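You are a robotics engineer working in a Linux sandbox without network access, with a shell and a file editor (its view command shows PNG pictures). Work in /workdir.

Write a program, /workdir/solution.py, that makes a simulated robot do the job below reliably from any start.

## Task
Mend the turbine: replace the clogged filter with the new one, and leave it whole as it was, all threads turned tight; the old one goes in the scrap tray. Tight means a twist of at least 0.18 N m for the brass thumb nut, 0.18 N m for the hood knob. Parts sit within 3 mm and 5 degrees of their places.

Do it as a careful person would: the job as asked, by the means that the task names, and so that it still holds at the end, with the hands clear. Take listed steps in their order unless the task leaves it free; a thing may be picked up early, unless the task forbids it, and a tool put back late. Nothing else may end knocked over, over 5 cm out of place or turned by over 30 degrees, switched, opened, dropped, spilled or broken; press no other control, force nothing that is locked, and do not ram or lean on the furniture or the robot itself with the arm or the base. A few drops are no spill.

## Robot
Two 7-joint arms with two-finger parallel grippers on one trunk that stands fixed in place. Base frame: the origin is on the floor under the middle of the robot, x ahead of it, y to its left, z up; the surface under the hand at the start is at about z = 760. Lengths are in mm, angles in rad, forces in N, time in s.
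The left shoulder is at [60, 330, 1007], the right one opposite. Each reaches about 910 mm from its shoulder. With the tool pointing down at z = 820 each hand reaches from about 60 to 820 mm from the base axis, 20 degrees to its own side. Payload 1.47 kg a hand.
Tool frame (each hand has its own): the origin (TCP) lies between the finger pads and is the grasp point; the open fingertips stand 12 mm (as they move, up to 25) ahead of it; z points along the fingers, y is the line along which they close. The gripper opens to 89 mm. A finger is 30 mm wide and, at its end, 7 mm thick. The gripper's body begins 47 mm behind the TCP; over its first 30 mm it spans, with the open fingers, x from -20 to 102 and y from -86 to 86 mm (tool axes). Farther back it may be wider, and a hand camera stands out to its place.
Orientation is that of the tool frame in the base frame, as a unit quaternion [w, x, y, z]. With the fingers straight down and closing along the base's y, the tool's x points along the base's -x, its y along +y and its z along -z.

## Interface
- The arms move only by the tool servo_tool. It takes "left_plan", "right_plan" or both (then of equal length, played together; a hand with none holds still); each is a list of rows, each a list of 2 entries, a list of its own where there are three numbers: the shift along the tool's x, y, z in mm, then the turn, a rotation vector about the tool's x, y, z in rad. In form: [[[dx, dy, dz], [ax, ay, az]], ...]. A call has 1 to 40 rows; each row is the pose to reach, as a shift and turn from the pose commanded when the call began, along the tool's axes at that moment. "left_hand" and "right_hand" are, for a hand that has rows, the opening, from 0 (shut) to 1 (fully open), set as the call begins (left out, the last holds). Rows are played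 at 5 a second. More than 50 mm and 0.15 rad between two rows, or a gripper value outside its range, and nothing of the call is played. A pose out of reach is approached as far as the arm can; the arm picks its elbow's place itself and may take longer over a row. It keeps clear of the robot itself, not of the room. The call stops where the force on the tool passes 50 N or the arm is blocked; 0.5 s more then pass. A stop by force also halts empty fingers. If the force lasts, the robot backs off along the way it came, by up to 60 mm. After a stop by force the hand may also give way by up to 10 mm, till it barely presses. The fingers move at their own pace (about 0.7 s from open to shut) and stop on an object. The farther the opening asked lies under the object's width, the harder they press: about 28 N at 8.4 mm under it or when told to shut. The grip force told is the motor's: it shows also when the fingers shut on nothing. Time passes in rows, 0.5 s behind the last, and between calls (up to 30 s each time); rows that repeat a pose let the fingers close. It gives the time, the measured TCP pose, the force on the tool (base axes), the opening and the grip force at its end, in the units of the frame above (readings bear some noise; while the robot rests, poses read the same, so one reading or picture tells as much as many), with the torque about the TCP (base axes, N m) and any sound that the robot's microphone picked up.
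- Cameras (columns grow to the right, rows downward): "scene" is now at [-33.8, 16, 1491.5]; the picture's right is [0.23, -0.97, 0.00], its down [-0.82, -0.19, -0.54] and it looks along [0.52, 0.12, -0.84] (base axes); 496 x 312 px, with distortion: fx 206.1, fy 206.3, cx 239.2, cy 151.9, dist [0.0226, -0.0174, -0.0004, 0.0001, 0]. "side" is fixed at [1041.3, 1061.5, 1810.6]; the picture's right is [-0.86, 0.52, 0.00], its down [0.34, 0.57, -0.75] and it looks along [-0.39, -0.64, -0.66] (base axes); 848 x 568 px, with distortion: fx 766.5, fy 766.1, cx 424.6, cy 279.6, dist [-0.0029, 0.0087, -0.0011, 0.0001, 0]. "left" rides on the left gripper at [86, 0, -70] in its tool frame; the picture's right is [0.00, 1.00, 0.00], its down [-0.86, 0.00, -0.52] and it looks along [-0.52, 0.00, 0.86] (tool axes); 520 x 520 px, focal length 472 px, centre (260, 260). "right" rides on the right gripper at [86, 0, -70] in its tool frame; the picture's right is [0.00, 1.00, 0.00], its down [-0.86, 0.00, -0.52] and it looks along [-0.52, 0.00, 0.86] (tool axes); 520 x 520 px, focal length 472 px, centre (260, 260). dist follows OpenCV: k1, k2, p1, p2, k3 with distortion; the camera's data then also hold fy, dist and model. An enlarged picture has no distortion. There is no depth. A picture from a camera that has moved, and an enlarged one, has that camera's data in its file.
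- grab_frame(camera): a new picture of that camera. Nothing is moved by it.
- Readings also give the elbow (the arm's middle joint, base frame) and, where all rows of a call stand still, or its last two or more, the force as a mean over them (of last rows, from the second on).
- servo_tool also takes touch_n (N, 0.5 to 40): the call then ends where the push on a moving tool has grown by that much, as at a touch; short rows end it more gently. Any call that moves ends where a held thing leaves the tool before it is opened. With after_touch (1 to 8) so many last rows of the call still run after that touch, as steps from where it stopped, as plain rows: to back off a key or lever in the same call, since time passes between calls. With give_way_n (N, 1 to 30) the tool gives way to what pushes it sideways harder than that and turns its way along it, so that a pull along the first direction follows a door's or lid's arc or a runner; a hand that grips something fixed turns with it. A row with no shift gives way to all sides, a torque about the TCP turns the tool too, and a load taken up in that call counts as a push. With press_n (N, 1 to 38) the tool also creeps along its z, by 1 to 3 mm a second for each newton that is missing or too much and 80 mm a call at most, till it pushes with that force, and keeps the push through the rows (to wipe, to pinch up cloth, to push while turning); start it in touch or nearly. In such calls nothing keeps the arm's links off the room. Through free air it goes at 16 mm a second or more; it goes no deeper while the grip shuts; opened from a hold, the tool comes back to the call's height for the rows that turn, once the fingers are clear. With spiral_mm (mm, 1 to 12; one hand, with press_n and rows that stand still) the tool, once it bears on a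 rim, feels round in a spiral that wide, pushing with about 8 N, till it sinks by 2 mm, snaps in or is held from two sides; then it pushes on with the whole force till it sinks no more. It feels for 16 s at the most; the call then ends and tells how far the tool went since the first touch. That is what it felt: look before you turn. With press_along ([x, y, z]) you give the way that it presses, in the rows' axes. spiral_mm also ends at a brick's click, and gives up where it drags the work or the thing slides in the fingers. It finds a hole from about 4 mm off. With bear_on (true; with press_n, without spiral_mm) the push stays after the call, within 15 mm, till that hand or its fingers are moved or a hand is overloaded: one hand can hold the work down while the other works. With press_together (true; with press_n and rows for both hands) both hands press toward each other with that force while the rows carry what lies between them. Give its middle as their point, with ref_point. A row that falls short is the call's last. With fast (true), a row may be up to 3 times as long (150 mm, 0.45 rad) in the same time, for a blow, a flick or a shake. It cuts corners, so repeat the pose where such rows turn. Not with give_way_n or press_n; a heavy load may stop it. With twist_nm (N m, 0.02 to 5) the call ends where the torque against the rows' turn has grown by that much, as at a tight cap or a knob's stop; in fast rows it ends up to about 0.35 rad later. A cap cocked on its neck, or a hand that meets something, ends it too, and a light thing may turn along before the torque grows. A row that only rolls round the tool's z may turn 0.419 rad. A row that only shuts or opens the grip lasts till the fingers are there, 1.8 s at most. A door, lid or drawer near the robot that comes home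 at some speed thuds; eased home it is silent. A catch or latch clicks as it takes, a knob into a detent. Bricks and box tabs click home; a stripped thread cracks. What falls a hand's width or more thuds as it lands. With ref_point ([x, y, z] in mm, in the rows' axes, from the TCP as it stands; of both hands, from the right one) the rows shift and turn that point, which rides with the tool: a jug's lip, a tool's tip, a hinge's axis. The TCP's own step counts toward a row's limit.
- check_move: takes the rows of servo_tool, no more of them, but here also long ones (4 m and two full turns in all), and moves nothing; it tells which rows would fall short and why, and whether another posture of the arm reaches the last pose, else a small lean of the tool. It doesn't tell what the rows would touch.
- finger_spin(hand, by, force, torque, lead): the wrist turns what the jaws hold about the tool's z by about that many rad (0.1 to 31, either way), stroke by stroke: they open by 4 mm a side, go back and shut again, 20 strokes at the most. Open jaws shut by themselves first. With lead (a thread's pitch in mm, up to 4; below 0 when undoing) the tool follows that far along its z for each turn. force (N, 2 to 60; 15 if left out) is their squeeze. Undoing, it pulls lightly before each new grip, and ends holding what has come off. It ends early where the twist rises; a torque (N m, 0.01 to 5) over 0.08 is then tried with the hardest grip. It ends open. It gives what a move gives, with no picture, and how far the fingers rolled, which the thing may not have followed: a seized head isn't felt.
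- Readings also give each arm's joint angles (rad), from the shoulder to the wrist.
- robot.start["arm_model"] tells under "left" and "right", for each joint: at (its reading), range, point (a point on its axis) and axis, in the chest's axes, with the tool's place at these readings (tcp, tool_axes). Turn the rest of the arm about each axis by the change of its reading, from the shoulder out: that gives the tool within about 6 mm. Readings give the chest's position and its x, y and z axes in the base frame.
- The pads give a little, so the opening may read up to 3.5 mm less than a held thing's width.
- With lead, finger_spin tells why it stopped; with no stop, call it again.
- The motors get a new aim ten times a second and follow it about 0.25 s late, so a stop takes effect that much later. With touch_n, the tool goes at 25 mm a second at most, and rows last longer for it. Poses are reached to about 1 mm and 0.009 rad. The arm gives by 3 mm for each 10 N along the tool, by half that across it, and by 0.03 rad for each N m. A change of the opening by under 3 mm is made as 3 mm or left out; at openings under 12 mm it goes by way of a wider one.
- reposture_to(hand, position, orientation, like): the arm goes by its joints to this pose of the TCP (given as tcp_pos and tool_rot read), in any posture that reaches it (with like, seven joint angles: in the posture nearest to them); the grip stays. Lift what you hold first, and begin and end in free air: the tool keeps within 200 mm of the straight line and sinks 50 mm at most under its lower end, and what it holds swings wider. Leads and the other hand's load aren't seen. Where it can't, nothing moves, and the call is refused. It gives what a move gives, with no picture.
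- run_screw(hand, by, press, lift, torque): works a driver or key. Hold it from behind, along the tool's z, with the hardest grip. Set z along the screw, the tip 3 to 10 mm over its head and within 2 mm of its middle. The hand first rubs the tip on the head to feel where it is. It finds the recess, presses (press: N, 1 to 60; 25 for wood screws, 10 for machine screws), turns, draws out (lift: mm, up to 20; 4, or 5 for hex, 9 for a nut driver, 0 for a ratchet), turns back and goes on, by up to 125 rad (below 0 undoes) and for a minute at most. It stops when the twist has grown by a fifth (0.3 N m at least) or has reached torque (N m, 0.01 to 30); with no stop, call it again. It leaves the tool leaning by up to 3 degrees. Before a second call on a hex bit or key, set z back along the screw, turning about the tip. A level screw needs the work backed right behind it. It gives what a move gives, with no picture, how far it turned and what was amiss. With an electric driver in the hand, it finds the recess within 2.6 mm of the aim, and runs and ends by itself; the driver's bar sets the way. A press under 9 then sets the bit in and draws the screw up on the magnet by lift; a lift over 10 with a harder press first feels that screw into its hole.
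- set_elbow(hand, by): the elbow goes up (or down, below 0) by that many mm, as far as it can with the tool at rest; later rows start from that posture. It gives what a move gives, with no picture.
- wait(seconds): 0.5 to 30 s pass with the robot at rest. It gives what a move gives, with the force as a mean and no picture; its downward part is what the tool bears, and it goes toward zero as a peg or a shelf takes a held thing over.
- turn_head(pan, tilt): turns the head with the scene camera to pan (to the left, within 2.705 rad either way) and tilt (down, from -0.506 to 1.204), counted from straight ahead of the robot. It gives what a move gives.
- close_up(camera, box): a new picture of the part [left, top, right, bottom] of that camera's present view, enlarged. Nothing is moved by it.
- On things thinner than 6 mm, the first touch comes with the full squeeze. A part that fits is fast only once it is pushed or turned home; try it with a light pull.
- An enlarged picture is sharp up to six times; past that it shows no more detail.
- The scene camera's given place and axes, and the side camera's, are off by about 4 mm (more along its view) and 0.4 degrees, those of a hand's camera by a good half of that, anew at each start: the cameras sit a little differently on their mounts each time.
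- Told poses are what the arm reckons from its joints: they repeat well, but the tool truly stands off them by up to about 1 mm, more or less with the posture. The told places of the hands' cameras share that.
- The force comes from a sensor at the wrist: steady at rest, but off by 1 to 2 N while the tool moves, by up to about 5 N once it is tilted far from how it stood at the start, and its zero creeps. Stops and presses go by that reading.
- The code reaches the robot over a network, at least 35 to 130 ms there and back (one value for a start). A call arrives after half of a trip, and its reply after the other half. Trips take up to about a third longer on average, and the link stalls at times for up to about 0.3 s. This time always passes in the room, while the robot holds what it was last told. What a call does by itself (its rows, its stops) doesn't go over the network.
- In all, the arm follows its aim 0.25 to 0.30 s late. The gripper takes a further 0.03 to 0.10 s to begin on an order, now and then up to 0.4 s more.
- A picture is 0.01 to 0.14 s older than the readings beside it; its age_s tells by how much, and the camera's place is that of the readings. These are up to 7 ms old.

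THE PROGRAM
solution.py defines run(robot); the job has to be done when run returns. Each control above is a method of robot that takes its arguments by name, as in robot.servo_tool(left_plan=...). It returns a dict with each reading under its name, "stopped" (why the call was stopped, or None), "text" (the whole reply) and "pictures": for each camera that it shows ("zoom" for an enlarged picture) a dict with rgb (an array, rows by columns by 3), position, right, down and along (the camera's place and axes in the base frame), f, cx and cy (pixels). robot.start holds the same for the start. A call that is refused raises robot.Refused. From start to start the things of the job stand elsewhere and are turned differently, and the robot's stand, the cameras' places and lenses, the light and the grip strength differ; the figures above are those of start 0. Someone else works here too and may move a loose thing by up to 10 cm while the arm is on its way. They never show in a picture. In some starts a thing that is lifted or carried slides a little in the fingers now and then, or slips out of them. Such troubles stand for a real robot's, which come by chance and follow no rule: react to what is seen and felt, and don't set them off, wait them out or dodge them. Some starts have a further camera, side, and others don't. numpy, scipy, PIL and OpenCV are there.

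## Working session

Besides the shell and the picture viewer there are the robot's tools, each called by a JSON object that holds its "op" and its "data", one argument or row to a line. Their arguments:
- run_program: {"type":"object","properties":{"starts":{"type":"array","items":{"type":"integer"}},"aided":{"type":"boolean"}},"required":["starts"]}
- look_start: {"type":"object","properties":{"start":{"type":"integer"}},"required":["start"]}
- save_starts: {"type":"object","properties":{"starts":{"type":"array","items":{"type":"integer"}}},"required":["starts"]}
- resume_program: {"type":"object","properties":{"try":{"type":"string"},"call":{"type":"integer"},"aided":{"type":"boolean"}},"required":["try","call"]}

Start 0 reads:
clock: 0.0
left_tcp_pos: [407.9, 290.4, 1157.8]
left_tool_rot: [-0.002, 0.0, 1.0, 0.0]
left_ft_force: [0.0, 0.0, 0.0]
left_wrist_torque: [0.0, 0.0, 0.0]
left_width: 88.8
left_gripper_force: 0.1
left_joint angles: [1.421, -0.7, -0.785, 1.831, -0.487, 1.82, -2.505]
left_elbow: [73.0, 494.0, 1255.0]
right_tcp_pos: [383.9, -80.8, 1198.9]
right_tool_rot: [-0.001, 0.0, 1.0, 0.002]
right_ft_force: [0.0, 0.0, 0.0]
right_wrist_torque: [0.0, 0.0, 0.0]
right_width: 88.8
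right_gripper_force: 0.0
right_joint angles: [0.592, -0.14, 0.054, 1.52, 0.01, 1.761, -2.494]
right_elbow: [66.8, -321.9, 1304.1]
chest position: [0.1, 0.1, 1006.9]
chest axes: [[1.0, -0.0002, 0.0], [0.0002, 1.0, 0.0], [0.0, 0.0, 1.0]]
head pan, tilt: [0.232, 1.004]
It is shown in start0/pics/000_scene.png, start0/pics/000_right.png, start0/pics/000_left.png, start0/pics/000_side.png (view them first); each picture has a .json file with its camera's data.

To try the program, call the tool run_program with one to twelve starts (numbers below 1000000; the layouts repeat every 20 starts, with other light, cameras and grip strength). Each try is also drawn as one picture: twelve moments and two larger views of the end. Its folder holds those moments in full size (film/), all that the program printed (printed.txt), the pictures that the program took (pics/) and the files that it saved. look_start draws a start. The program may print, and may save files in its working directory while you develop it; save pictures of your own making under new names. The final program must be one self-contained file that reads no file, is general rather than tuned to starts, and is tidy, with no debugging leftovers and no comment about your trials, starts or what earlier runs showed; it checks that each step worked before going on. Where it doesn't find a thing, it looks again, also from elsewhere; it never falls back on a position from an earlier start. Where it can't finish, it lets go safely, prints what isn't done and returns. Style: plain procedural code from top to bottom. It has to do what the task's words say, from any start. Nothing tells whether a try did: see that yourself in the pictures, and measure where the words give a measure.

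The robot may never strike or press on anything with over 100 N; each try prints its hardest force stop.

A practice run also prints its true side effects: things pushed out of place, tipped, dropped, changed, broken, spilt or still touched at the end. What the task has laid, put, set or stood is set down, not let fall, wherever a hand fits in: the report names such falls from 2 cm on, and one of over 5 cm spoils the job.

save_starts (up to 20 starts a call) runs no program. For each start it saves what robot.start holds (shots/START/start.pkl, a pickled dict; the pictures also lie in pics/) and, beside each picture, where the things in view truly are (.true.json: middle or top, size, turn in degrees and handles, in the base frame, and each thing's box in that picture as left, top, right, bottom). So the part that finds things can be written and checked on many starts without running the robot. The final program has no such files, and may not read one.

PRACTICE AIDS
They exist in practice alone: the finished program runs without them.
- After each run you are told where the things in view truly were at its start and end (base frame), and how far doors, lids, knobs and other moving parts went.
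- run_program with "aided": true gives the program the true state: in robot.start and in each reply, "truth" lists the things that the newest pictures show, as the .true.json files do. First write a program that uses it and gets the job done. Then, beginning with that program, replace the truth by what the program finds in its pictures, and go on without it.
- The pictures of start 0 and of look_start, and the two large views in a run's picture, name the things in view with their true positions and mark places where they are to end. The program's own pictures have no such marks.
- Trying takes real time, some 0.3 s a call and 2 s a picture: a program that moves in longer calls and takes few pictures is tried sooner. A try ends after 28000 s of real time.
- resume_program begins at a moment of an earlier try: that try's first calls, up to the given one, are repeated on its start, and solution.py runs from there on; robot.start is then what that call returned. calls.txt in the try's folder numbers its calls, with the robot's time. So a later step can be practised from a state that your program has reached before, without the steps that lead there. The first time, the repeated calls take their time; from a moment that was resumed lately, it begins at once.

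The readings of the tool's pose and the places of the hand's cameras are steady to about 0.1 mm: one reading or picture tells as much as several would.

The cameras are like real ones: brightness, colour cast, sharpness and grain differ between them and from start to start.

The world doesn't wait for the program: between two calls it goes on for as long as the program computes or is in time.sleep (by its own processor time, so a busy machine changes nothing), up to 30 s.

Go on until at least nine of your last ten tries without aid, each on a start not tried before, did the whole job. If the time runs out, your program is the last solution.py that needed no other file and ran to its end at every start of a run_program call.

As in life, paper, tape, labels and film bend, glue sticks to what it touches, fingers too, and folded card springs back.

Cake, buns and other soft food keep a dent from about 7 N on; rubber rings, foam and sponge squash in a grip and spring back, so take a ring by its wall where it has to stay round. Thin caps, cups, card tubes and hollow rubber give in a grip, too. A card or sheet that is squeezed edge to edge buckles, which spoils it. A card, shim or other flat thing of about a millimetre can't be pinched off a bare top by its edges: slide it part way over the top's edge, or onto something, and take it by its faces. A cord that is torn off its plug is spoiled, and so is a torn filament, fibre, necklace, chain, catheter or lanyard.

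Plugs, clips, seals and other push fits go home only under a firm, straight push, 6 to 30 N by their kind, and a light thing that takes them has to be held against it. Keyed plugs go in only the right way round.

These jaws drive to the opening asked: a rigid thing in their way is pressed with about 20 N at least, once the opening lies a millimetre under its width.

```bash
cd /workdir; ls -laR . | head -50; cat start0/pics/*.json; nproc; free -g; python3 -c "import cv2, scipy, numpy; print(cv2.__version__, scipy.__version__, numpy.__version__)"
```

```text
.:
total 16
drwxr-xr-x  4 agent agent 4096 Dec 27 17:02 .
drwxr-xr-x 22 root  root  4096 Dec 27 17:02 ..
drwxr-xr-x  2 agent agent 4096 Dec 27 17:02 pics
drwxr-xr-x  3 agent agent 4096 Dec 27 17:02 start0

./pics:
total 8
drwxr-xr-x 2 agent agent 4096 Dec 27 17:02 .
drwxr-xr-x 4 agent agent 4096 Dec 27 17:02 ..

./start0:
total 12
drwxr-xr-x 3 agent agent 4096 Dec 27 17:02 .
drwxr-xr-x 4 agent agent 4096 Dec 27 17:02 ..
drwxr-xr-x 2 agent agent 4096 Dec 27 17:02 pics

./start0/pics:
total 1760
drwxr-xr-x 2 agent agent   4096 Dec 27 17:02 .
drwxr-xr-x 3 agent agent   4096 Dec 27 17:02 ..
-rw-r--r-- 1 agent agent    194 Jan  1  1970 000_left.json
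-rw-r--r-- 1 agent agent 396166 Jan  1  1970 000_left.png
-rw-r--r-- 1 agent agent    194 Jan  1  1970 000_right.json
-rw-r--r-- 1 agent agent 345824 Jan  1  1970 000_right.png
-rw-r--r-- 1 agent agent    273 Jan  1  1970 000_scene.json
-rw-r--r-- 1 agent agent 281777 Jan  1  1970 000_scene.png
-rw-r--r-- 1 agent agent    277 Jan  1  1970 000_side.json
-rw-r--r-- 1 agent agent 747281 Jan  1  1970 000_side.png
{"position": [322.7, 289.7, 1228.9], "right": [-0.0002, 1.0, 0.0006], "down": [0.8571, -0.0001, 0.5151], "along": [0.5151, 0.0006, -0.8571], "f": 472.1, "cx": 260.0, "cy": 260.0, "age_s": 0.018}{"position": [298.7, -79.7, 1269.1], "right": [-0.0005, 1.0, 0.0036], "down": [0.8567, -0.0015, 0.5159], "along": [0.5159, 0.0033, -0.8567], "f": 472.1, "cx": 260.0, "cy": 260.0, "age_s": 0.029}{"position": [-33.8, 16.0, 1491.5], "right": [0.2291, -0.9734, 0.0], "down": [-0.8212, -0.1932, -0.5369], "along": [0.5227, 0.123, -0.8436], "f": 206.1, "cx": 239.2, "cy": 151.9, "fy": 206.3, "dist": [0.0226, -0.0174, -0.0004, 0.0001, 0], "model": "radial", "age_s": 0.045}{"position": [1041.3, 1061.5, 1810.6], "right": [-0.8571, 0.5152, 0.0], "down": [0.3397, 0.5651, -0.7519], "along": [-0.3874, -0.6444, -0.6593], "f": 766.5, "cx": 424.6, "cy": 279.6, "fy": 766.1, "dist": [-0.0029, 0.0087, -0.0011, 0.0001, 0], "model": "radial", "age_s": 0.089}2
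               total        used        free      shared  buff/cache   available
Mem:               3           0           3           0           0           3
Swap:              0           0           0
4.12.0 1.16.1 2.3.5
```

View /workdir/start0/pics/000_scene.png

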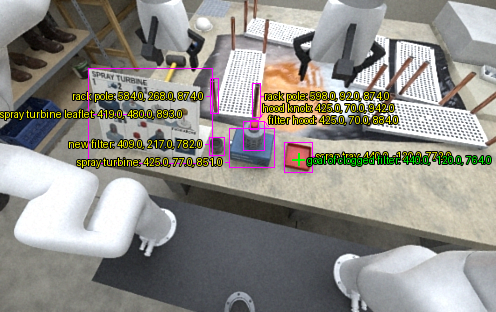

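View /workdir/start0/pics/000_right.png

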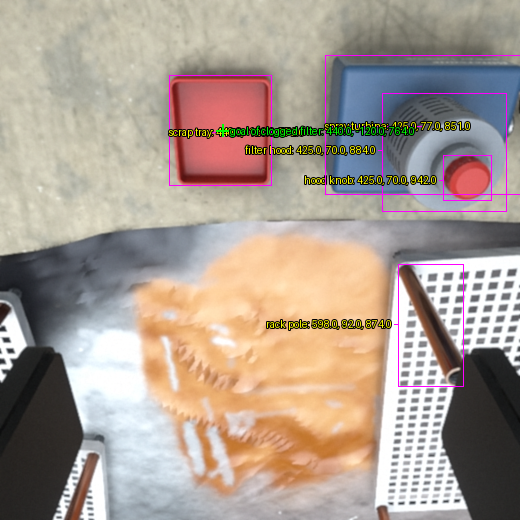

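View /workdir/start0/pics/000_left.png

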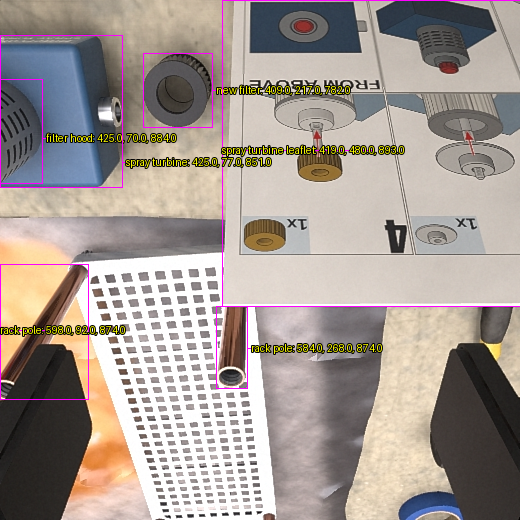

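View /workdir/start0/pics/000_side.png

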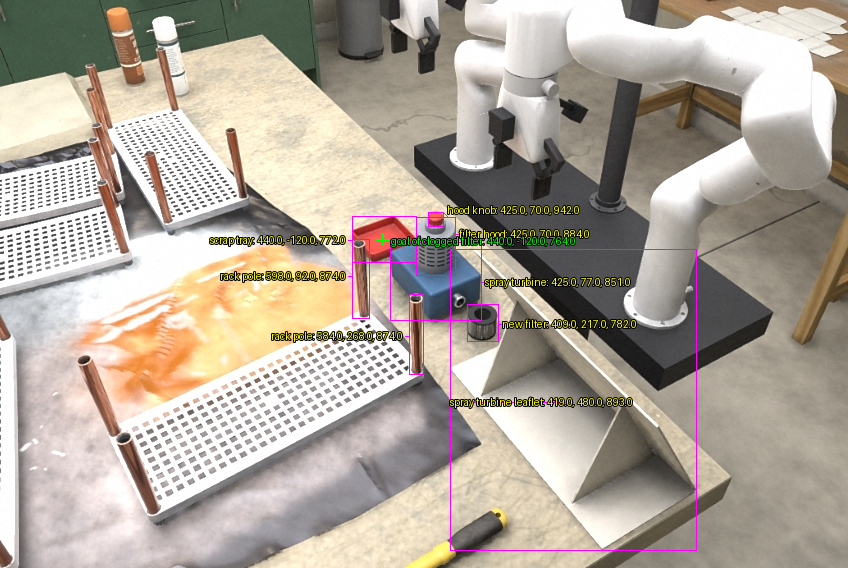

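{"op": "save_starts", "data": {
  "starts": [0,1,2,3,4,5,6,7,8,9,10,11,12,13,14,15,16,17,18,19]
}}

```text
shots/0: start.pkl, pics/000_scene.true.json, pics/000_right.true.json, pics/000_left.true.json, pics/000_side.true.json
shots/1: start.pkl, pics/000_scene.true.json, pics/000_right.true.json, pics/000_left.true.json, pics/000_side.true.json
shots/2: start.pkl, pics/000_scene.true.json, pics/000_right.true.json, pics/000_left.true.json, pics/000_side.true.json
shots/3: start.pkl, pics/000_scene.true.json, pics/000_right.true.json, pics/000_left.true.json, pics/000_side.true.json
shots/4: start.pkl, pics/000_scene.true.json, pics/000_right.true.json, pics/000_left.true.json, pics/000_side.true.json
shots/5: start.pkl, pics/000_scene.true.json, pics/000_right.true.json, pics/000_left.true.json, pics/000_side.true.json
shots/6: start.pkl, pics/000_scene.true.json, pics/000_right.true.json, pics/000_left.true.json, pics/000_side.true.json
shots/7: start.pkl, pics/000_scene.true.json, pics/000_right.true.json, pics/000_left.true.json, pics/000_side.true.json
shots/8: start.pkl, pics/000_scene.true.json, pics/000_right.true.json, pics/000_left.true.json, pics/000_side.true.json
shots/9: start.pkl, pics/000_scene.true.json, pics/000_right.true.json, pics/000_left.true.json, pics/000_side.true.json
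shots/10: start.pkl, pics/000_scene.true.json, pics/000_right.true.json, pics/000_left.true.json, pics/000_side.true.json
shots/11: start.pkl, pics/000_scene.true.json, pics/000_right.true.json, pics/000_left.true.json, pics/000_side.true.json
shots/12: start.pkl, pics/000_scene.true.json, pics/000_right.true.json, pics/000_left.true.json, pics/000_side.true.json
shots/13: start.pkl, pics/000_scene.true.json, pics/000_right.true.json, pics/000_left.true.json, pics/000_side.true.json
shots/14: start.pkl, pics/000_scene.true.json, pics/000_right.true.json, pics/000_left.true.json, pics/000_side.true.json
shots/15: start.pkl, pics/000_scene.true.json, pics/000_right.true.json, pics/000_left.true.json, pics/000_side.true.json
shots/16: start.pkl, pics/000_scene.true.json, pics/000_right.true.json, pics/000_left.true.json, pics/000_side.true.json
shots/17: start.pkl, pics/000_scene.true.json, pics/000_right.true.json, pics/000_left.true.json, pics/000_side.true.json
shots/18: start.pkl, pics/000_scene.true.json, pics/000_right.true.json, pics/000_left.true.json, pics/000_side.true.json
shots/19: start.pkl, pics/000_scene.true.json, pics/000_right.true.json, pics/000_left.true.json, pics/000_side.true.json
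```

```bash
cd /workdir; ls shots/0 shots/0/pics; cat shots/0/pics/000_scene.true.json; echo; python3 -c "
import pickle
s=pickle.load(open('shots/0/start.pkl','rb'))
for k,v in s.items():
    if k=='pictures':
        for c,p in v.items(): print(c,{a:(b if a!='rgb' else b.shape) for a,b in p.items()})
    else: print(k,':',v)
"
```

```text
shots/0:
pics
start.pkl

shots/0/pics:
000_left.json
000_left.png
000_left.true.json
000_right.json
000_right.png
000_right.true.json
000_scene.json
000_scene.png
000_scene.true.json
000_side.json
000_side.png
000_side.true.json
{"time_s": 0.0, "things": [{"name": "new filter", "centre": [409.0, 217.0, 782.0], "size": [56.0, 56.0, 45.0], "yaw": 162.0, "tilt": 0, "foot_top_z": [760.0, 805.0], "box": [209, 137, 224, 155]}, {"name": "filter hood", "centre": [425.0, 70.0, 884.0], "size": [76.0, 76.0, 99.0], "yaw": -90.0, "tilt": 0, "foot_top_z": [835.0, 934.0], "box": [243, 121, 264, 150]}, {"name": "hood knob", "centre": [425.0, 70.0, 942.0], "size": [30.0, 29.0, 17.0], "yaw": -90.0, "tilt": 0, "foot_top_z": [934.0, 951.0], "box": [250, 120, 258, 129]}, {"name": "scrap tray", "top": [440.0, -120.0, 764.0], "size": [92.0, 102.0], "yaw": -90.0}, {"name": "rack pole", "centre": [584.0, 268.0, 874.0], "size": [22.0, 23.0, 188.0], "yaw": -152.0, "tilt": 0, "foot_top_z": [780.0, 968.0], "box": [210, 78, 218, 113]}, {"name": "spray turbine leaflet", "centre": [419.0, 480.0, 893.0], "size": [420.0, 193.0, 265.0], "yaw": -90.0, "tilt": 0, "foot_top_z": [760.0, 1025.0], "box": [88, 68, 212, 163]}, {"name": "rack pole", "centre": [598.0, 92.0, 874.0], "size": [22.0, 23.0, 188.0], "yaw": 161.0, "tilt": 0, "foot_top_z": [780.0, 968.0], "box": [252, 83, 260, 117]}, {"name": "spray turbine", "centre": [425.0, 77.0, 851.0], "size": [174.0, 120.0, 182.0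], "yaw": -90.0, "tilt": 0, "foot_top_z": [760.0, 942.0], "box": [229, 128, 274, 167]}, {"name": "scrap tray", "centre": [440.0, -120.0, 772.0], "size": [100.0, 110.0, 25.0], "yaw": -90.0, "tilt": 0, "foot_top_z": [760.0, 785.0], "box": [284, 142, 312, 172]}]}
stopped : None
text : clock: 0.0
left_tcp_pos: [407.9, 290.4, 1157.8]
left_tool_rot: [-0.002, 0.0, 1.0, 0.0]
left_ft_force: [0.0, 0.0, 0.0]
left_wrist_torque: [0.0, 0.0, 0.0]
left_width: 88.8
left_gripper_force: 0.1
left_joint angles: [1.421, -0.7, -0.785, 1.831, -0.487, 1.82, -2.505]
left_elbow: [73.0, 494.0, 1255.0]
right_tcp_pos: [383.9, -80.8, 1198.9]
right_tool_rot: [-0.001, 0.0, 1.0, 0.002]
right_ft_force: [0.0, 0.0, 0.0]
right_wrist_torque: [0.0, 0.0, 0.0]
right_width: 88.8
right_gripper_force: 0.0
right_joint angles: [0.592, -0.14, 0.054, 1.52, 0.01, 1.761, -2.494]
right_elbow: [66.8, -321.9, 1304.1]
chest position: [0.1, 0.1, 1006.9]
chest axes: [[1.0, -0.0002, 0.0], [0.0002, 1.0, 0.0], [0.0, 0.0, 1.0]]
head pan, tilt: [0.232, 1.004]
clock : 0.0
left_tcp_pos : [407.9, 290.4, 1157.8]
left_tool_rot : [-0.002, 0.0, 1.0, 0.0]
left_ft_force : [0.0, 0.0, 0.0]
left_wrist_torque : [0.0, 0.0, 0.0]
left_width : 88.8
left_gripper_force : 0.1
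left_joint angles : [1.421, -0.7, -0.785, 1.831, -0.487, 1.82, -2.505]
left_elbow : [73.0, 494.0, 1255.0]
right_tcp_pos : [383.9, -80.8, 1198.9]
right_tool_rot : [-0.001, 0.0, 1.0, 0.002]
right_ft_force : [0.0, 0.0, 0.0]
right_wrist_torque : [0.0, 0.0, 0.0]
right_width : 88.8
right_gripper_force : 0.0
right_joint angles : [0.592, -0.14, 0.054, 1.52, 0.01, 1.761, -2.494]
right_elbow : [66.8, -321.9, 1304.1]
chest position : [0.1, 0.1, 1006.9]
chest axes : [[1.0, -0.0002, 0.0], [0.0002, 1.0, 0.0], [0.0, 0.0, 1.0]]
head pan, tilt : [0.232, 1.004]
scene {'position': array([ -33.8,   16. , 1491.5]), 'right': array([ 0.2291, -0.9734,  0.    ]), 'down': array([-0.8212, -0.1932, -0.5369]), 'along': array([ 0.5227,  0.123 , -0.8436]), 'f': 206.1, 'cx': 239.2, 'cy': 151.9, 'fy': 206.3, 'dist': array([ 0.0226, -0.0174, -0.0004,  0.0001,  0.    ]), 'model': 'radial', 'age_s': 0.045, 'rgb': (312, 496, 3)}
right {'position': array([ 298.7,  -79.7, 1269.1]), 'right': array([-5.0e-04,  1.0e+00,  3.6e-03]), 'down': array([ 0.8567, -0.0015,  0.5159]), 'along': array([ 0.5159,  0.0033, -0.8567]), 'f': 472.1, 'cx': 260.0, 'cy': 260.0, 'age_s': 0.029, 'rgb': (520, 520, 3)}
left {'position': array([ 322.7,  289.7, 1228.9]), 'right': array([-2.e-04,  1.e+00,  6.e-04]), 'down': array([ 8.571e-01, -1.000e-04,  5.151e-01]), 'along': array([ 5.151e-01,  6.000e-04, -8.571e-01]), 'f': 472.1, 'cx': 260.0, 'cy': 260.0, 'age_s': 0.018, 'rgb': (520, 520, 3)}
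side {'position': array([1041.3, 1061.5, 1810.6]), 'right': array([-0.8571,  0.5152,  0.    ]), 'down': array([ 0.3397,  0.5651, -0.7519]), 'along': array([-0.3874, -0.6444, -0.6593]), 'f': 766.5, 'cx': 424.6, 'cy': 279.6, 'fy': 766.1, 'dist': array([-0.0029,  0.0087, -0.0011,  0.0001,  0.    ]), 'model': 'radial', 'age_s': 0.089, 'rgb': (568, 848, 3)}
arm_model : {'left': {'at': [1.42017, -0.70058, -0.78575, 1.82998, -0.48782, 1.81985, -2.50385], 'range': [[-3.05433, 3.05433], [-2.02458, 2.05949], [-3.05433, 3.05433], [-0.05236, 3.15905], [-3.05433, 3.05433], [-1.65806, 3.10669], [-3.05433, 3.05433]], 'point': [[60.0, 330.0, 0.0], [60.0, 330.0, 0.0], [31.7, 516.7, 224.0], [72.6, 494.3, 247.9], [347.8, 335.8, 398.0], [347.8, 335.8, 398.0], [408.5, 290.5, 300.8]], 'axis': [[0.0, 0.0, -1.0], [0.9887, 0.1501, 0.0], [0.0967, -0.6373, -0.7645], [0.6177, 0.6408, -0.456], [-0.7792, 0.5772, -0.2444], [0.5956, 0.8033, -0.0018], [0.0027, 0.0002, 1.0]], 'slides': [False, False, False, False, False, False, False], 'tcp': [408.1, 290.5, 151.0], 'tool_axes': [[-1.0, 0.0003, 0.0027], [0.0003, 1.0, -0.0002], [-0.0027, -0.0002, -1.0]]}, 'right': {'at': [0.59132, -0.1405, 0.05428, 1.51983, 0.01134, 1.76156, -2.49425], 'range': [[-3.05433, 3.05433], [-2.02458, 2.05949], [-3.05433, 3.05433], [-0.05236, 3.15905], [-3.05433, 3.05433], [-1.65806, 3.10669], [-3.05433, 3.05433]], 'point': [[60.0, -330.0, 0.0], [60.0, -330.0, 0.0], [26.0, -352.9, 290.1], [67.5, -321.6, 297.5], [323.7, -127.4, 438.6], [323.7, -127.4, 438.6], [384.2, -81.2, 341.7]], 'axis': [[0.0, 0.0, 1.0], [-0.5575, 0.8302, 0.0], [-0.1162, -0.078, 0.9902], [-0.6013, 0.799, -0.0076], [0.7836, 0.5915, 0.1901], [-0.603, 0.7977, 0.0035], [-0.0017, 0.0031, -1.0]], 'slides': [False, False, False, False, False, False, False], 'tcp': [383.9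, -80.8, 191.9], 'tool_axes': [[-1.0, 0.0, 0.0017], [0.0, 1.0, 0.0031], [-0.0017, 0.0031, -1.0]]}}
```

```bash
cd /workdir; python3 -c "
import pickle, json
for i in range(20):
    s=pickle.load(open(f'shots/{i}/start.pkl','rb'))
    th={}
    for c in ['scene','left','right','side']:
        try: t=json.load(open(f'shots/{i}/pics/000_{c}.true.json'))
        except: continue
        for o in t['things']:
            th[(o['name'],tuple(o.get('centre',o.get('top'))))]=o
    print('---',i,list(s['pictures']),s['left_tcp_pos'],s['right_tcp_pos'],s['head pan, tilt'],s['chest position'])
    for (n,c),o in sorted(th.items()):
        print('   ',n,c,o['size'],o['yaw'],o.get('foot_top_z'))
"
python3 -c "
import pickle, numpy as np, cv2
ims=[pickle.load(open(f'/workdir/shots/{i}/start.pkl','rb'))['pictures']['scene']['rgb'] for i in range(20)]
g=np.vstack([np.hstack(ims[r*4:r*4+4]) for r in range(5)])
cv2.imwrite('/workdir/g_scene.png',g[...,::-1])
"
```

```text
--- 0 ['scene', 'right', 'left', 'side'] [407.9, 290.4, 1157.8] [383.9, -80.8, 1198.9] [0.232, 1.004] [0.1, 0.1, 1006.9]
    filter hood (425.0, 70.0, 884.0) [76.0, 76.0, 99.0] -90.0 [835.0, 934.0]
    hood knob (425.0, 70.0, 942.0) [30.0, 29.0, 17.0] -90.0 [934.0, 951.0]
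    new filter (409.0, 217.0, 782.0) [56.0, 56.0, 45.0] 162.0 [760.0, 805.0]
    rack pole (584.0, 268.0, 874.0) [22.0, 23.0, 188.0] -152.0 [780.0, 968.0]
    rack pole (598.0, 92.0, 874.0) [22.0, 23.0, 188.0] 161.0 [780.0, 968.0]
    scrap tray (440.0, -120.0, 764.0) [92.0, 102.0] -90.0 None
    scrap tray (440.0, -120.0, 772.0) [100.0, 110.0, 25.0] -90.0 [760.0, 785.0]
    spray turbine (425.0, 77.0, 851.0) [174.0, 120.0, 182.0] -90.0 [760.0, 942.0]
    spray turbine leaflet (419.0, 480.0, 893.0) [420.0, 193.0, 265.0] -90.0 [760.0, 1025.0]
--- 1 ['scene', 'right', 'left', 'side'] [335.0, 202.4, 1186.0] [363.3, -145.0, 1224.3] [0.122, 0.904] [0.2, -0.1, 1007.1]
    filter hood (525.0, 70.0, 884.0) [76.0, 76.0, 99.0] -90.0 [835.0, 934.0]
    hood knob (525.0, 70.0, 942.0) [30.0, 29.0, 17.0] -90.0 [934.0, 951.0]
    new filter (409.0, 151.0, 782.0) [56.0, 56.0, 45.0] -35.0 [760.0, 805.0]
    scrap tray (540.0, -120.0, 764.0) [92.0, 102.0] -90.0 None
    spray turbine leaflet (478.0, 423.0, 893.0) [420.0, 193.0, 265.0] -93.0 [760.0, 1025.0]
--- 2 ['scene', 'right', 'left', 'side'] [408.9, 217.7, 1134.4] [370.9, -126.6, 1212.9] [-0.028, 0.925] [-0.0, -0.1, 1007.0]
    filter hood (525.0, 70.0, 884.0) [76.0, 76.0, 99.0] -90.0 [835.0, 934.0]
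    hood knob (525.0, 70.0, 942.0) [30.0, 29.0, 17.0] -90.0 [934.0, 951.0]
    new filter (412.0, 164.0, 782.0) [56.0, 56.0, 45.0] 92.0 [760.0, 805.0]
    rack pole (684.0, 268.0, 874.0) [22.0, 23.0, 188.0] -152.0 [780.0, 968.0]
    rack pole (698.0, 92.0, 874.0) [22.0, 23.0, 188.0] 161.0 [780.0, 968.0]
    scrap tray (540.0, -120.0, 764.0) [92.0, 102.0] -90.0 None
    spray turbine (525.0, 77.0, 851.0) [174.0, 120.0, 182.0] -90.0 [760.0, 942.0]
    spray turbine leaflet (485.0, 427.0, 893.0) [420.0, 193.0, 265.0] -88.0 [760.0, 1025.0]
--- 3 ['scene', 'right', 'left', 'side'] [457.7, 68.4, 1127.8] [325.7, -217.0, 1203.5] [-0.243, 0.878] [-0.2, 0.0, 1007.0]
    filter hood (575.0, -80.0, 884.0) [76.0, 76.0, 99.0] -90.0 [835.0, 934.0]
    hood knob (575.0, -80.0, 942.0) [30.0, 29.0, 17.0] -90.0 [934.0, 951.0]
    new filter (448.0, -63.0, 782.0) [56.0, 56.0, 45.0] 114.0 [760.0, 805.0]
    rack pole (734.0, 118.0, 874.0) [22.0, 23.0, 188.0] -152.0 [780.0, 968.0]
    rack pole (748.0, -58.0, 874.0) [22.0, 23.0, 188.0] 161.0 [780.0, 968.0]
    scrap tray (590.0, -270.0, 764.0) [92.0, 102.0] -90.0 None
    spray turbine (575.0, -73.0, 851.0) [174.0, 120.0, 182.0] -90.0 [760.0, 942.0]
    spray turbine leaflet (557.0, 321.0, 893.0) [420.0, 193.0, 265.0] -82.0 [760.0, 1025.0]
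--- 4 ['scene', 'right', 'left', 'side'] [347.8, 180.6, 1181.8] [355.3, -163.9, 1132.6] [0.113, 0.871] [0.2, -0.0, 1007.0]
    filter hood (575.0, 70.0, 884.0) [76.0, 76.0, 99.0] -90.0 [835.0, 934.0]
    hood knob (575.0, 70.0, 942.0) [30.0, 29.0, 17.0] -90.0 [934.0, 951.0]
    new filter (452.0, 84.0, 782.0) [56.0, 56.0, 45.0] -172.0 [760.0, 805.0]
    scrap tray (590.0, -120.0, 764.0) [92.0, 102.0] -90.0 None
    scrap tray (590.0, -120.0, 772.0) [100.0, 110.0, 25.0] -90.0 [760.0, 785.0]
--- 5 ['scene', 'right', 'left', 'side'] [366.2, 138.5, 1184.7] [334.0, -203.6, 1133.8] [-0.002, 0.965] [-0.1, 0.1, 1007.1]
    filter hood (475.0, -30.0, 884.0) [76.0, 76.0, 99.0] -90.0 [835.0, 934.0]
    hood knob (475.0, -30.0, 942.0) [30.0, 29.0, 17.0] -90.0 [934.0, 951.0]
    new filter (355.0, 54.0, 782.0) [56.0, 56.0, 45.0] 122.0 [760.0, 805.0]
    rack pole (634.0, 168.0, 874.0) [22.0, 23.0, 188.0] -152.0 [780.0, 968.0]
    rack pole (648.0, -8.0, 874.0) [22.0, 23.0, 188.0] 161.0 [780.0, 968.0]
    scrap tray (490.0, -220.0, 764.0) [92.0, 102.0] -90.0 None
    scrap tray (490.0, -220.0, 772.0) [100.0, 110.0, 25.0] -90.0 [760.0, 785.0]
    spray turbine (475.0, -23.0, 851.0) [174.0, 120.0, 182.0] -90.0 [760.0, 942.0]
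    spray turbine leaflet (463.0, 348.0, 893.0) [420.0, 193.0, 265.0] -82.0 [760.0, 1025.0]
--- 6 ['scene', 'right', 'left', 'side'] [458.0, 65.2, 1163.6] [340.1, -193.8, 1194.2] [-0.211, 0.951] [-0.2, -0.0, 1007.0]
    filter hood (475.0, -30.0, 884.0) [76.0, 76.0, 99.0] -90.0 [835.0, 934.0]
    hood knob (475.0, -30.0, 942.0) [30.0, 29.0, 17.0] -90.0 [934.0, 951.0]
    new filter (352.0, -114.0, 782.0) [56.0, 56.0, 45.0] 174.0 [760.0, 805.0]
    rack pole (634.0, 168.0, 874.0) [22.0, 23.0, 188.0] -152.0 [780.0, 968.0]
    rack pole (648.0, -8.0, 874.0) [22.0, 23.0, 188.0] 161.0 [780.0, 968.0]
    scrap tray (490.0, -220.0, 764.0) [92.0, 102.0] -90.0 None
    spray turbine (475.0, -23.0, 851.0) [174.0, 120.0, 182.0] -90.0 [760.0, 942.0]
    spray turbine leaflet (429.0, 367.0, 893.0) [420.0, 193.0, 265.0] -85.0 [760.0, 1025.0]
--- 7 ['scene', 'right', 'left', 'side'] [384.3, 78.6, 1166.9] [294.3, -258.9, 1226.0] [-0.326, 0.955] [-0.0, -0.1, 1006.9]
    filter hood (525.0, -80.0, 884.0) [76.0, 76.0, 99.0] -90.0 [835.0, 934.0]
    hood knob (525.0, -80.0, 942.0) [30.0, 29.0, 17.0] -90.0 [934.0, 951.0]
    new filter (371.0, -70.0, 782.0) [56.0, 56.0, 45.0] 116.0 [760.0, 805.0]
    rack pole (684.0, 118.0, 874.0) [22.0, 23.0, 188.0] -152.0 [780.0, 968.0]
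    scrap tray (540.0, -270.0, 764.0) [92.0, 102.0] -90.0 None
    spray turbine (525.0, -73.0, 851.0) [174.0, 120.0, 182.0] -90.0 [760.0, 942.0]
    spray turbine leaflet (485.0, 332.0, 893.0) [420.0, 193.0, 265.0] -88.0 [760.0, 1025.0]
--- 8 ['scene', 'right', 'left', 'side'] [362.0, 149.1, 1231.0] [346.2, -182.7, 1132.0] [0.113, 0.925] [0.1, -0.1, 1006.9]
    filter hood (525.0, 20.0, 884.0) [76.0, 76.0, 99.0] -90.0 [835.0, 934.0]
    hood knob (525.0, 20.0, 942.0) [30.0, 29.0, 17.0] -90.0 [934.0, 951.0]
    new filter (399.0, 109.0, 782.0) [56.0, 56.0, 45.0] -42.0 [760.0, 805.0]
    scrap tray (540.0, -170.0, 764.0) [92.0, 102.0] -90.0 None
    scrap tray (540.0, -170.0, 772.0) [100.0, 110.0, 25.0] -90.0 [760.0, 785.0]
    spray turbine (525.0, 27.0, 851.0) [174.0, 120.0, 182.0] -90.0 [760.0, 942.0]
--- 9 ['scene', 'right', 'left', 'side'] [364.3, 144.1, 1176.7] [352.9, -170.0, 1171.0] [-0.03, 0.909] [0.0, -0.1, 1007.0]
    filter hood (525.0, 20.0, 884.0) [76.0, 76.0, 99.0] -90.0 [835.0, 934.0]
    hood knob (525.0, 20.0, 942.0) [30.0, 29.0, 17.0] -90.0 [934.0, 951.0]
    new filter (414.0, 117.0, 782.0) [56.0, 56.0, 45.0] -166.0 [760.0, 805.0]
    rack pole (684.0, 218.0, 874.0) [22.0, 23.0, 188.0] -152.0 [780.0, 968.0]
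    scrap tray (540.0, -170.0, 764.0) [92.0, 102.0] -90.0 None
    scrap tray (540.0, -170.0, 772.0) [100.0, 110.0, 25.0] -90.0 [760.0, 785.0]
    spray turbine (525.0, 27.0, 851.0) [174.0, 120.0, 182.0] -90.0 [760.0, 942.0]
    spray turbine leaflet (524.0, 399.0, 893.0) [420.0, 193.0, 265.0] -92.0 [760.0, 1025.0]
--- 10 ['scene', 'right', 'left', 'side'] [345.4, 184.5, 1176.8] [378.4, -102.3, 1235.2] [-0.023, 0.97] [-0.0, -0.1, 1006.9]
    filter hood (475.0, 120.0, 884.0) [76.0, 76.0, 99.0] -90.0 [835.0, 934.0]
    hood knob (475.0, 120.0, 942.0) [30.0, 29.0, 17.0] -90.0 [934.0, 951.0]
    new filter (365.0, 70.0, 782.0) [56.0, 56.0, 45.0] -93.0 [760.0, 805.0]
    rack pole (634.0, 318.0, 874.0) [22.0, 23.0, 188.0] -152.0 [780.0, 968.0]
    rack pole (648.0, 142.0, 874.0) [22.0, 23.0, 188.0] 161.0 [780.0, 968.0]
    scrap tray (490.0, -70.0, 764.0) [92.0, 102.0] -90.0 None
    spray turbine (475.0, 127.0, 851.0) [174.0, 120.0, 182.0] -90.0 [760.0, 942.0]
--- 11 ['scene', 'right', 'left', 'side'] [373.8, 116.1, 1138.0] [353.4, -169.0, 1211.1] [-0.129, 0.866] [0.1, -0.2, 1007.1]
    filter hood (575.0, -30.0, 884.0) [76.0, 76.0, 99.0] -90.0 [835.0, 934.0]
    hood knob (575.0, -30.0, 942.0) [30.0, 29.0, 17.0] -90.0 [934.0, 951.0]
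    new filter (462.0, -10.0, 782.0) [56.0, 56.0, 45.0] 111.0 [760.0, 805.0]
    scrap tray (590.0, -220.0, 764.0) [92.0, 102.0] -90.0 None
    spray turbine (575.0, -23.0, 851.0) [174.0, 120.0, 182.0] -90.0 [760.0, 942.0]
    spray turbine leaflet (575.0, 311.0, 893.0) [420.0, 193.0, 265.0] -96.0 [760.0, 1025.0]
--- 12 ['scene', 'right', 'left', 'side'] [358.5, 159.0, 1220.0] [341.8, -191.8, 1213.3] [-0.234, 0.963] [0.0, -0.1, 1007.1]
    filter hood (525.0, 20.0, 884.0) [76.0, 76.0, 99.0] -90.0 [835.0, 934.0]
    hood knob (525.0, 20.0, 942.0) [30.0, 29.0, 17.0] -90.0 [934.0, 951.0]
    new filter (406.0, 54.0, 782.0) [56.0, 56.0, 45.0] -3.0 [760.0, 805.0]
    scrap tray (540.0, -170.0, 764.0) [92.0, 102.0] -90.0 None
--- 13 ['scene', 'right', 'left', 'side'] [340.8, 194.1, 1139.6] [376.8, -106.2, 1235.9] [0.049, 0.904] [0.0, -0.0, 1006.9]
    filter hood (475.0, 70.0, 884.0) [76.0, 76.0, 99.0] -90.0 [835.0, 934.0]
    hood knob (475.0, 70.0, 942.0) [30.0, 29.0, 17.0] -90.0 [934.0, 951.0]
    new filter (453.0, 220.0, 782.0) [56.0, 56.0, 45.0] 178.0 [760.0, 805.0]
    rack pole (634.0, 268.0, 874.0) [22.0, 23.0, 188.0] -152.0 [780.0, 968.0]
    rack pole (648.0, 92.0, 874.0) [22.0, 23.0, 188.0] 161.0 [780.0, 968.0]
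    scrap tray (490.0, -120.0, 764.0) [92.0, 102.0] -90.0 None
    spray turbine (475.0, 77.0, 851.0) [174.0, 120.0, 182.0] -90.0 [760.0, 942.0]
    spray turbine leaflet (476.0, 480.0, 893.0) [420.0, 193.0, 265.0] -94.0 [760.0, 1025.0]
--- 14 ['scene', 'right', 'left', 'side'] [381.7, 85.2, 1202.5] [349.6, -176.4, 1201.2] [-0.093, 0.911] [0.1, -0.0, 1007.3]
    filter hood (525.0, -30.0, 884.0) [76.0, 76.0, 99.0] -90.0 [835.0, 934.0]
    hood knob (525.0, -30.0, 942.0) [30.0, 29.0, 17.0] -90.0 [934.0, 951.0]
    new filter (400.0, 72.0, 782.0) [56.0, 56.0, 45.0] -37.0 [760.0, 805.0]
    scrap tray (540.0, -220.0, 764.0) [92.0, 102.0] -90.0 None
    spray turbine (525.0, -23.0, 851.0) [174.0, 120.0, 182.0] -90.0 [760.0, 942.0]
--- 15 ['scene', 'right', 'left', 'side'] [384.6, 74.3, 1212.9] [346.4, -182.7, 1160.5] [-0.178, 0.831] [0.0, -0.0, 1006.9]
    filter hood (625.0, -80.0, 884.0) [76.0, 76.0, 99.0] -90.0 [835.0, 934.0]
    hood knob (625.0, -80.0, 942.0) [30.0, 29.0, 17.0] -90.0 [934.0, 951.0]
    new filter (504.0, 37.0, 782.0) [56.0, 56.0, 45.0] 19.0 [760.0, 805.0]
    scrap tray (640.0, -270.0, 764.0) [92.0, 102.0] -90.0 None
--- 16 ['scene', 'right', 'left', 'side'] [375.3, 108.3, 1126.5] [338.3, -197.2, 1131.5] [-0.239, 0.688] [0.0, 0.2, 1007.0]
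    filter hood (625.0, -30.0, 884.0) [76.0, 76.0, 99.0] -90.0 [835.0, 934.0]
    hood knob (625.0, -30.0, 942.0) [30.0, 29.0, 17.0] -90.0 [934.0, 951.0]
    new filter (506.0, -10.0, 782.0) [56.0, 56.0, 45.0] -23.0 [760.0, 805.0]
    scrap tray (640.0, -220.0, 764.0) [92.0, 102.0] -90.0 None
    spray turbine (625.0, -23.0, 851.0) [174.0, 120.0, 182.0] -90.0 [760.0, 942.0]
    spray turbine leaflet (607.0, 351.0, 893.0) [420.0, 193.0, 265.0] -82.0 [760.0, 1025.0]
--- 17 ['scene', 'right', 'left', 'side'] [376.5, 107.4, 1133.0] [332.4, -206.7, 1189.0] [-0.215, 0.932] [-0.1, 0.0, 1006.9]
    filter hood (525.0, -30.0, 884.0) [76.0, 76.0, 99.0] -90.0 [835.0, 934.0]
    hood knob (525.0, -30.0, 942.0) [30.0, 29.0, 17.0] -90.0 [934.0, 951.0]
    new filter (462.0, 116.0, 782.0) [56.0, 56.0, 45.0] -114.0 [760.0, 805.0]
    rack pole (684.0, 168.0, 874.0) [22.0, 23.0, 188.0] -152.0 [780.0, 968.0]
    rack pole (698.0, -8.0, 874.0) [22.0, 23.0, 188.0] 161.0 [780.0, 968.0]
    scrap tray (540.0, -220.0, 764.0) [92.0, 102.0] -90.0 None
    spray turbine (525.0, -23.0, 851.0) [174.0, 120.0, 182.0] -90.0 [760.0, 942.0]
    spray turbine leaflet (495.0, 381.0, 893.0) [420.0, 193.0, 265.0] -90.0 [760.0, 1025.0]
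--- 18 ['scene', 'right', 'left', 'side'] [338.2, 198.4, 1184.1] [378.7, -99.6, 1221.4] [0.031, 0.89] [0.0, 0.2, 1006.8]
    filter hood (575.0, 120.0, 884.0) [76.0, 76.0, 99.0] -90.0 [835.0, 934.0]
    hood knob (575.0, 120.0, 942.0) [30.0, 29.0, 17.0] -90.0 [934.0, 951.0]
    new filter (447.0, 224.0, 782.0) [56.0, 56.0, 45.0] -1.0 [760.0, 805.0]
    scrap tray (590.0, -70.0, 764.0) [92.0, 102.0] -90.0 None
--- 19 ['scene', 'right', 'left', 'side'] [358.7, 156.8, 1155.7] [366.5, -137.6, 1232.1] [0.012, 0.911] [-0.1, 0.0, 1006.9]
    filter hood (525.0, 70.0, 884.0) [76.0, 76.0, 99.0] -90.0 [835.0, 934.0]
    hood knob (525.0, 70.0, 942.0) [30.0, 29.0, 17.0] -90.0 [934.0, 951.0]
    new filter (408.0, 113.0, 782.0) [56.0, 56.0, 45.0] 32.0 [760.0, 805.0]
    rack pole (684.0, 268.0, 874.0) [22.0, 23.0, 188.0] -152.0 [780.0, 968.0]
    rack pole (698.0, 92.0, 874.0) [22.0, 23.0, 188.0] 161.0 [780.0, 968.0]
    scrap tray (540.0, -120.0, 764.0) [92.0, 102.0] -90.0 None
    spray turbine (525.0, 77.0, 851.0) [174.0, 120.0, 182.0] -90.0 [760.0, 942.0]
    spray turbine leaflet (487.0, 423.0, 893.0) [420.0, 193.0, 265.0] -96.0 [760.0, 1025.0]
```

View /workdir/g_scene.png

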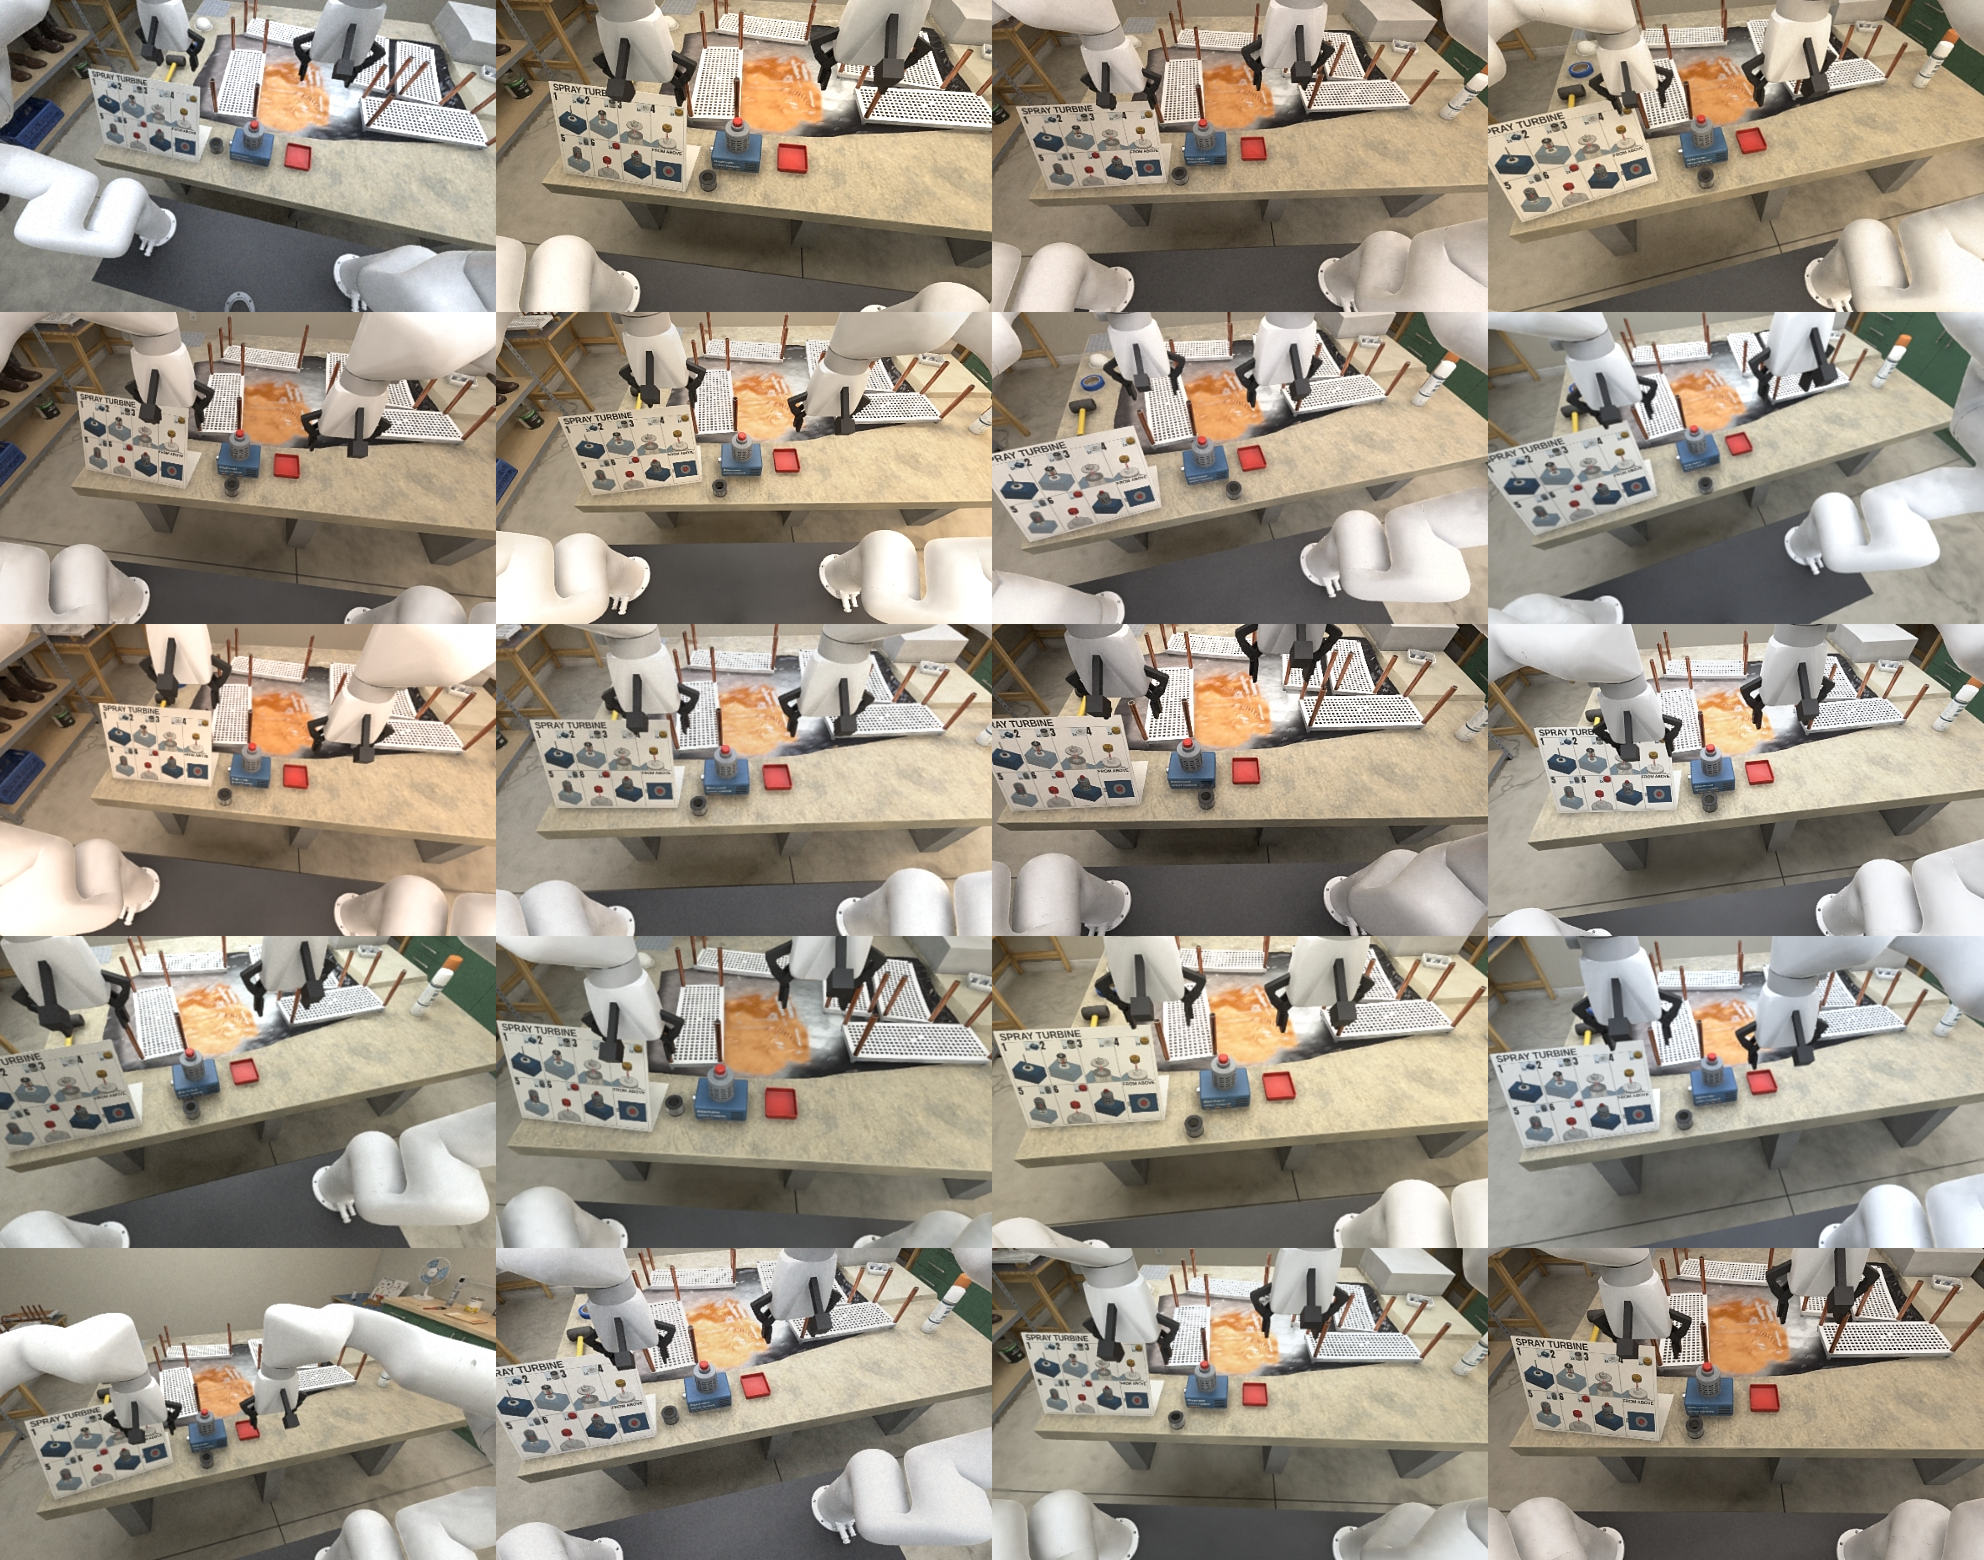

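```bash
cd /workdir; cat > solution.py <<'EOF'
import numpy as np, cv2
def run(robot):
    r = robot.turn_head(pan=0.75, tilt=0.8)
    print(r['text'])
    p = robot.grab_frame(camera='scene')
    print(p['text'], p.keys())
    for box in ([150,70,330,220],[170,90,250,160],[230,90,310,160],[170,140,250,210],[230,140,310,210]):
        z = robot.close_up(camera='scene', box=box)
        print(z['text'], {k:(v if k!='rgb' else v.shape) for k,v in z['pictures']['zoom'].items()})
    r = robot.turn_head(pan=0.1, tilt=0.95)
    z = robot.close_up(camera='scene', box=[190,110,300,200])
    z = robot.close_up(camera='right', box=[380,80,520,220])
    print(z['text'], {k:(v if k!='rgb' else v.shape) for k,v in z['pictures']['zoom'].items()})
    z = robot.close_up(camera='left', box=[130,40,230,140])
    z = robot.close_up(camera='side', box=[380,200,520,350])
EOF
```

```text
(no output)
```

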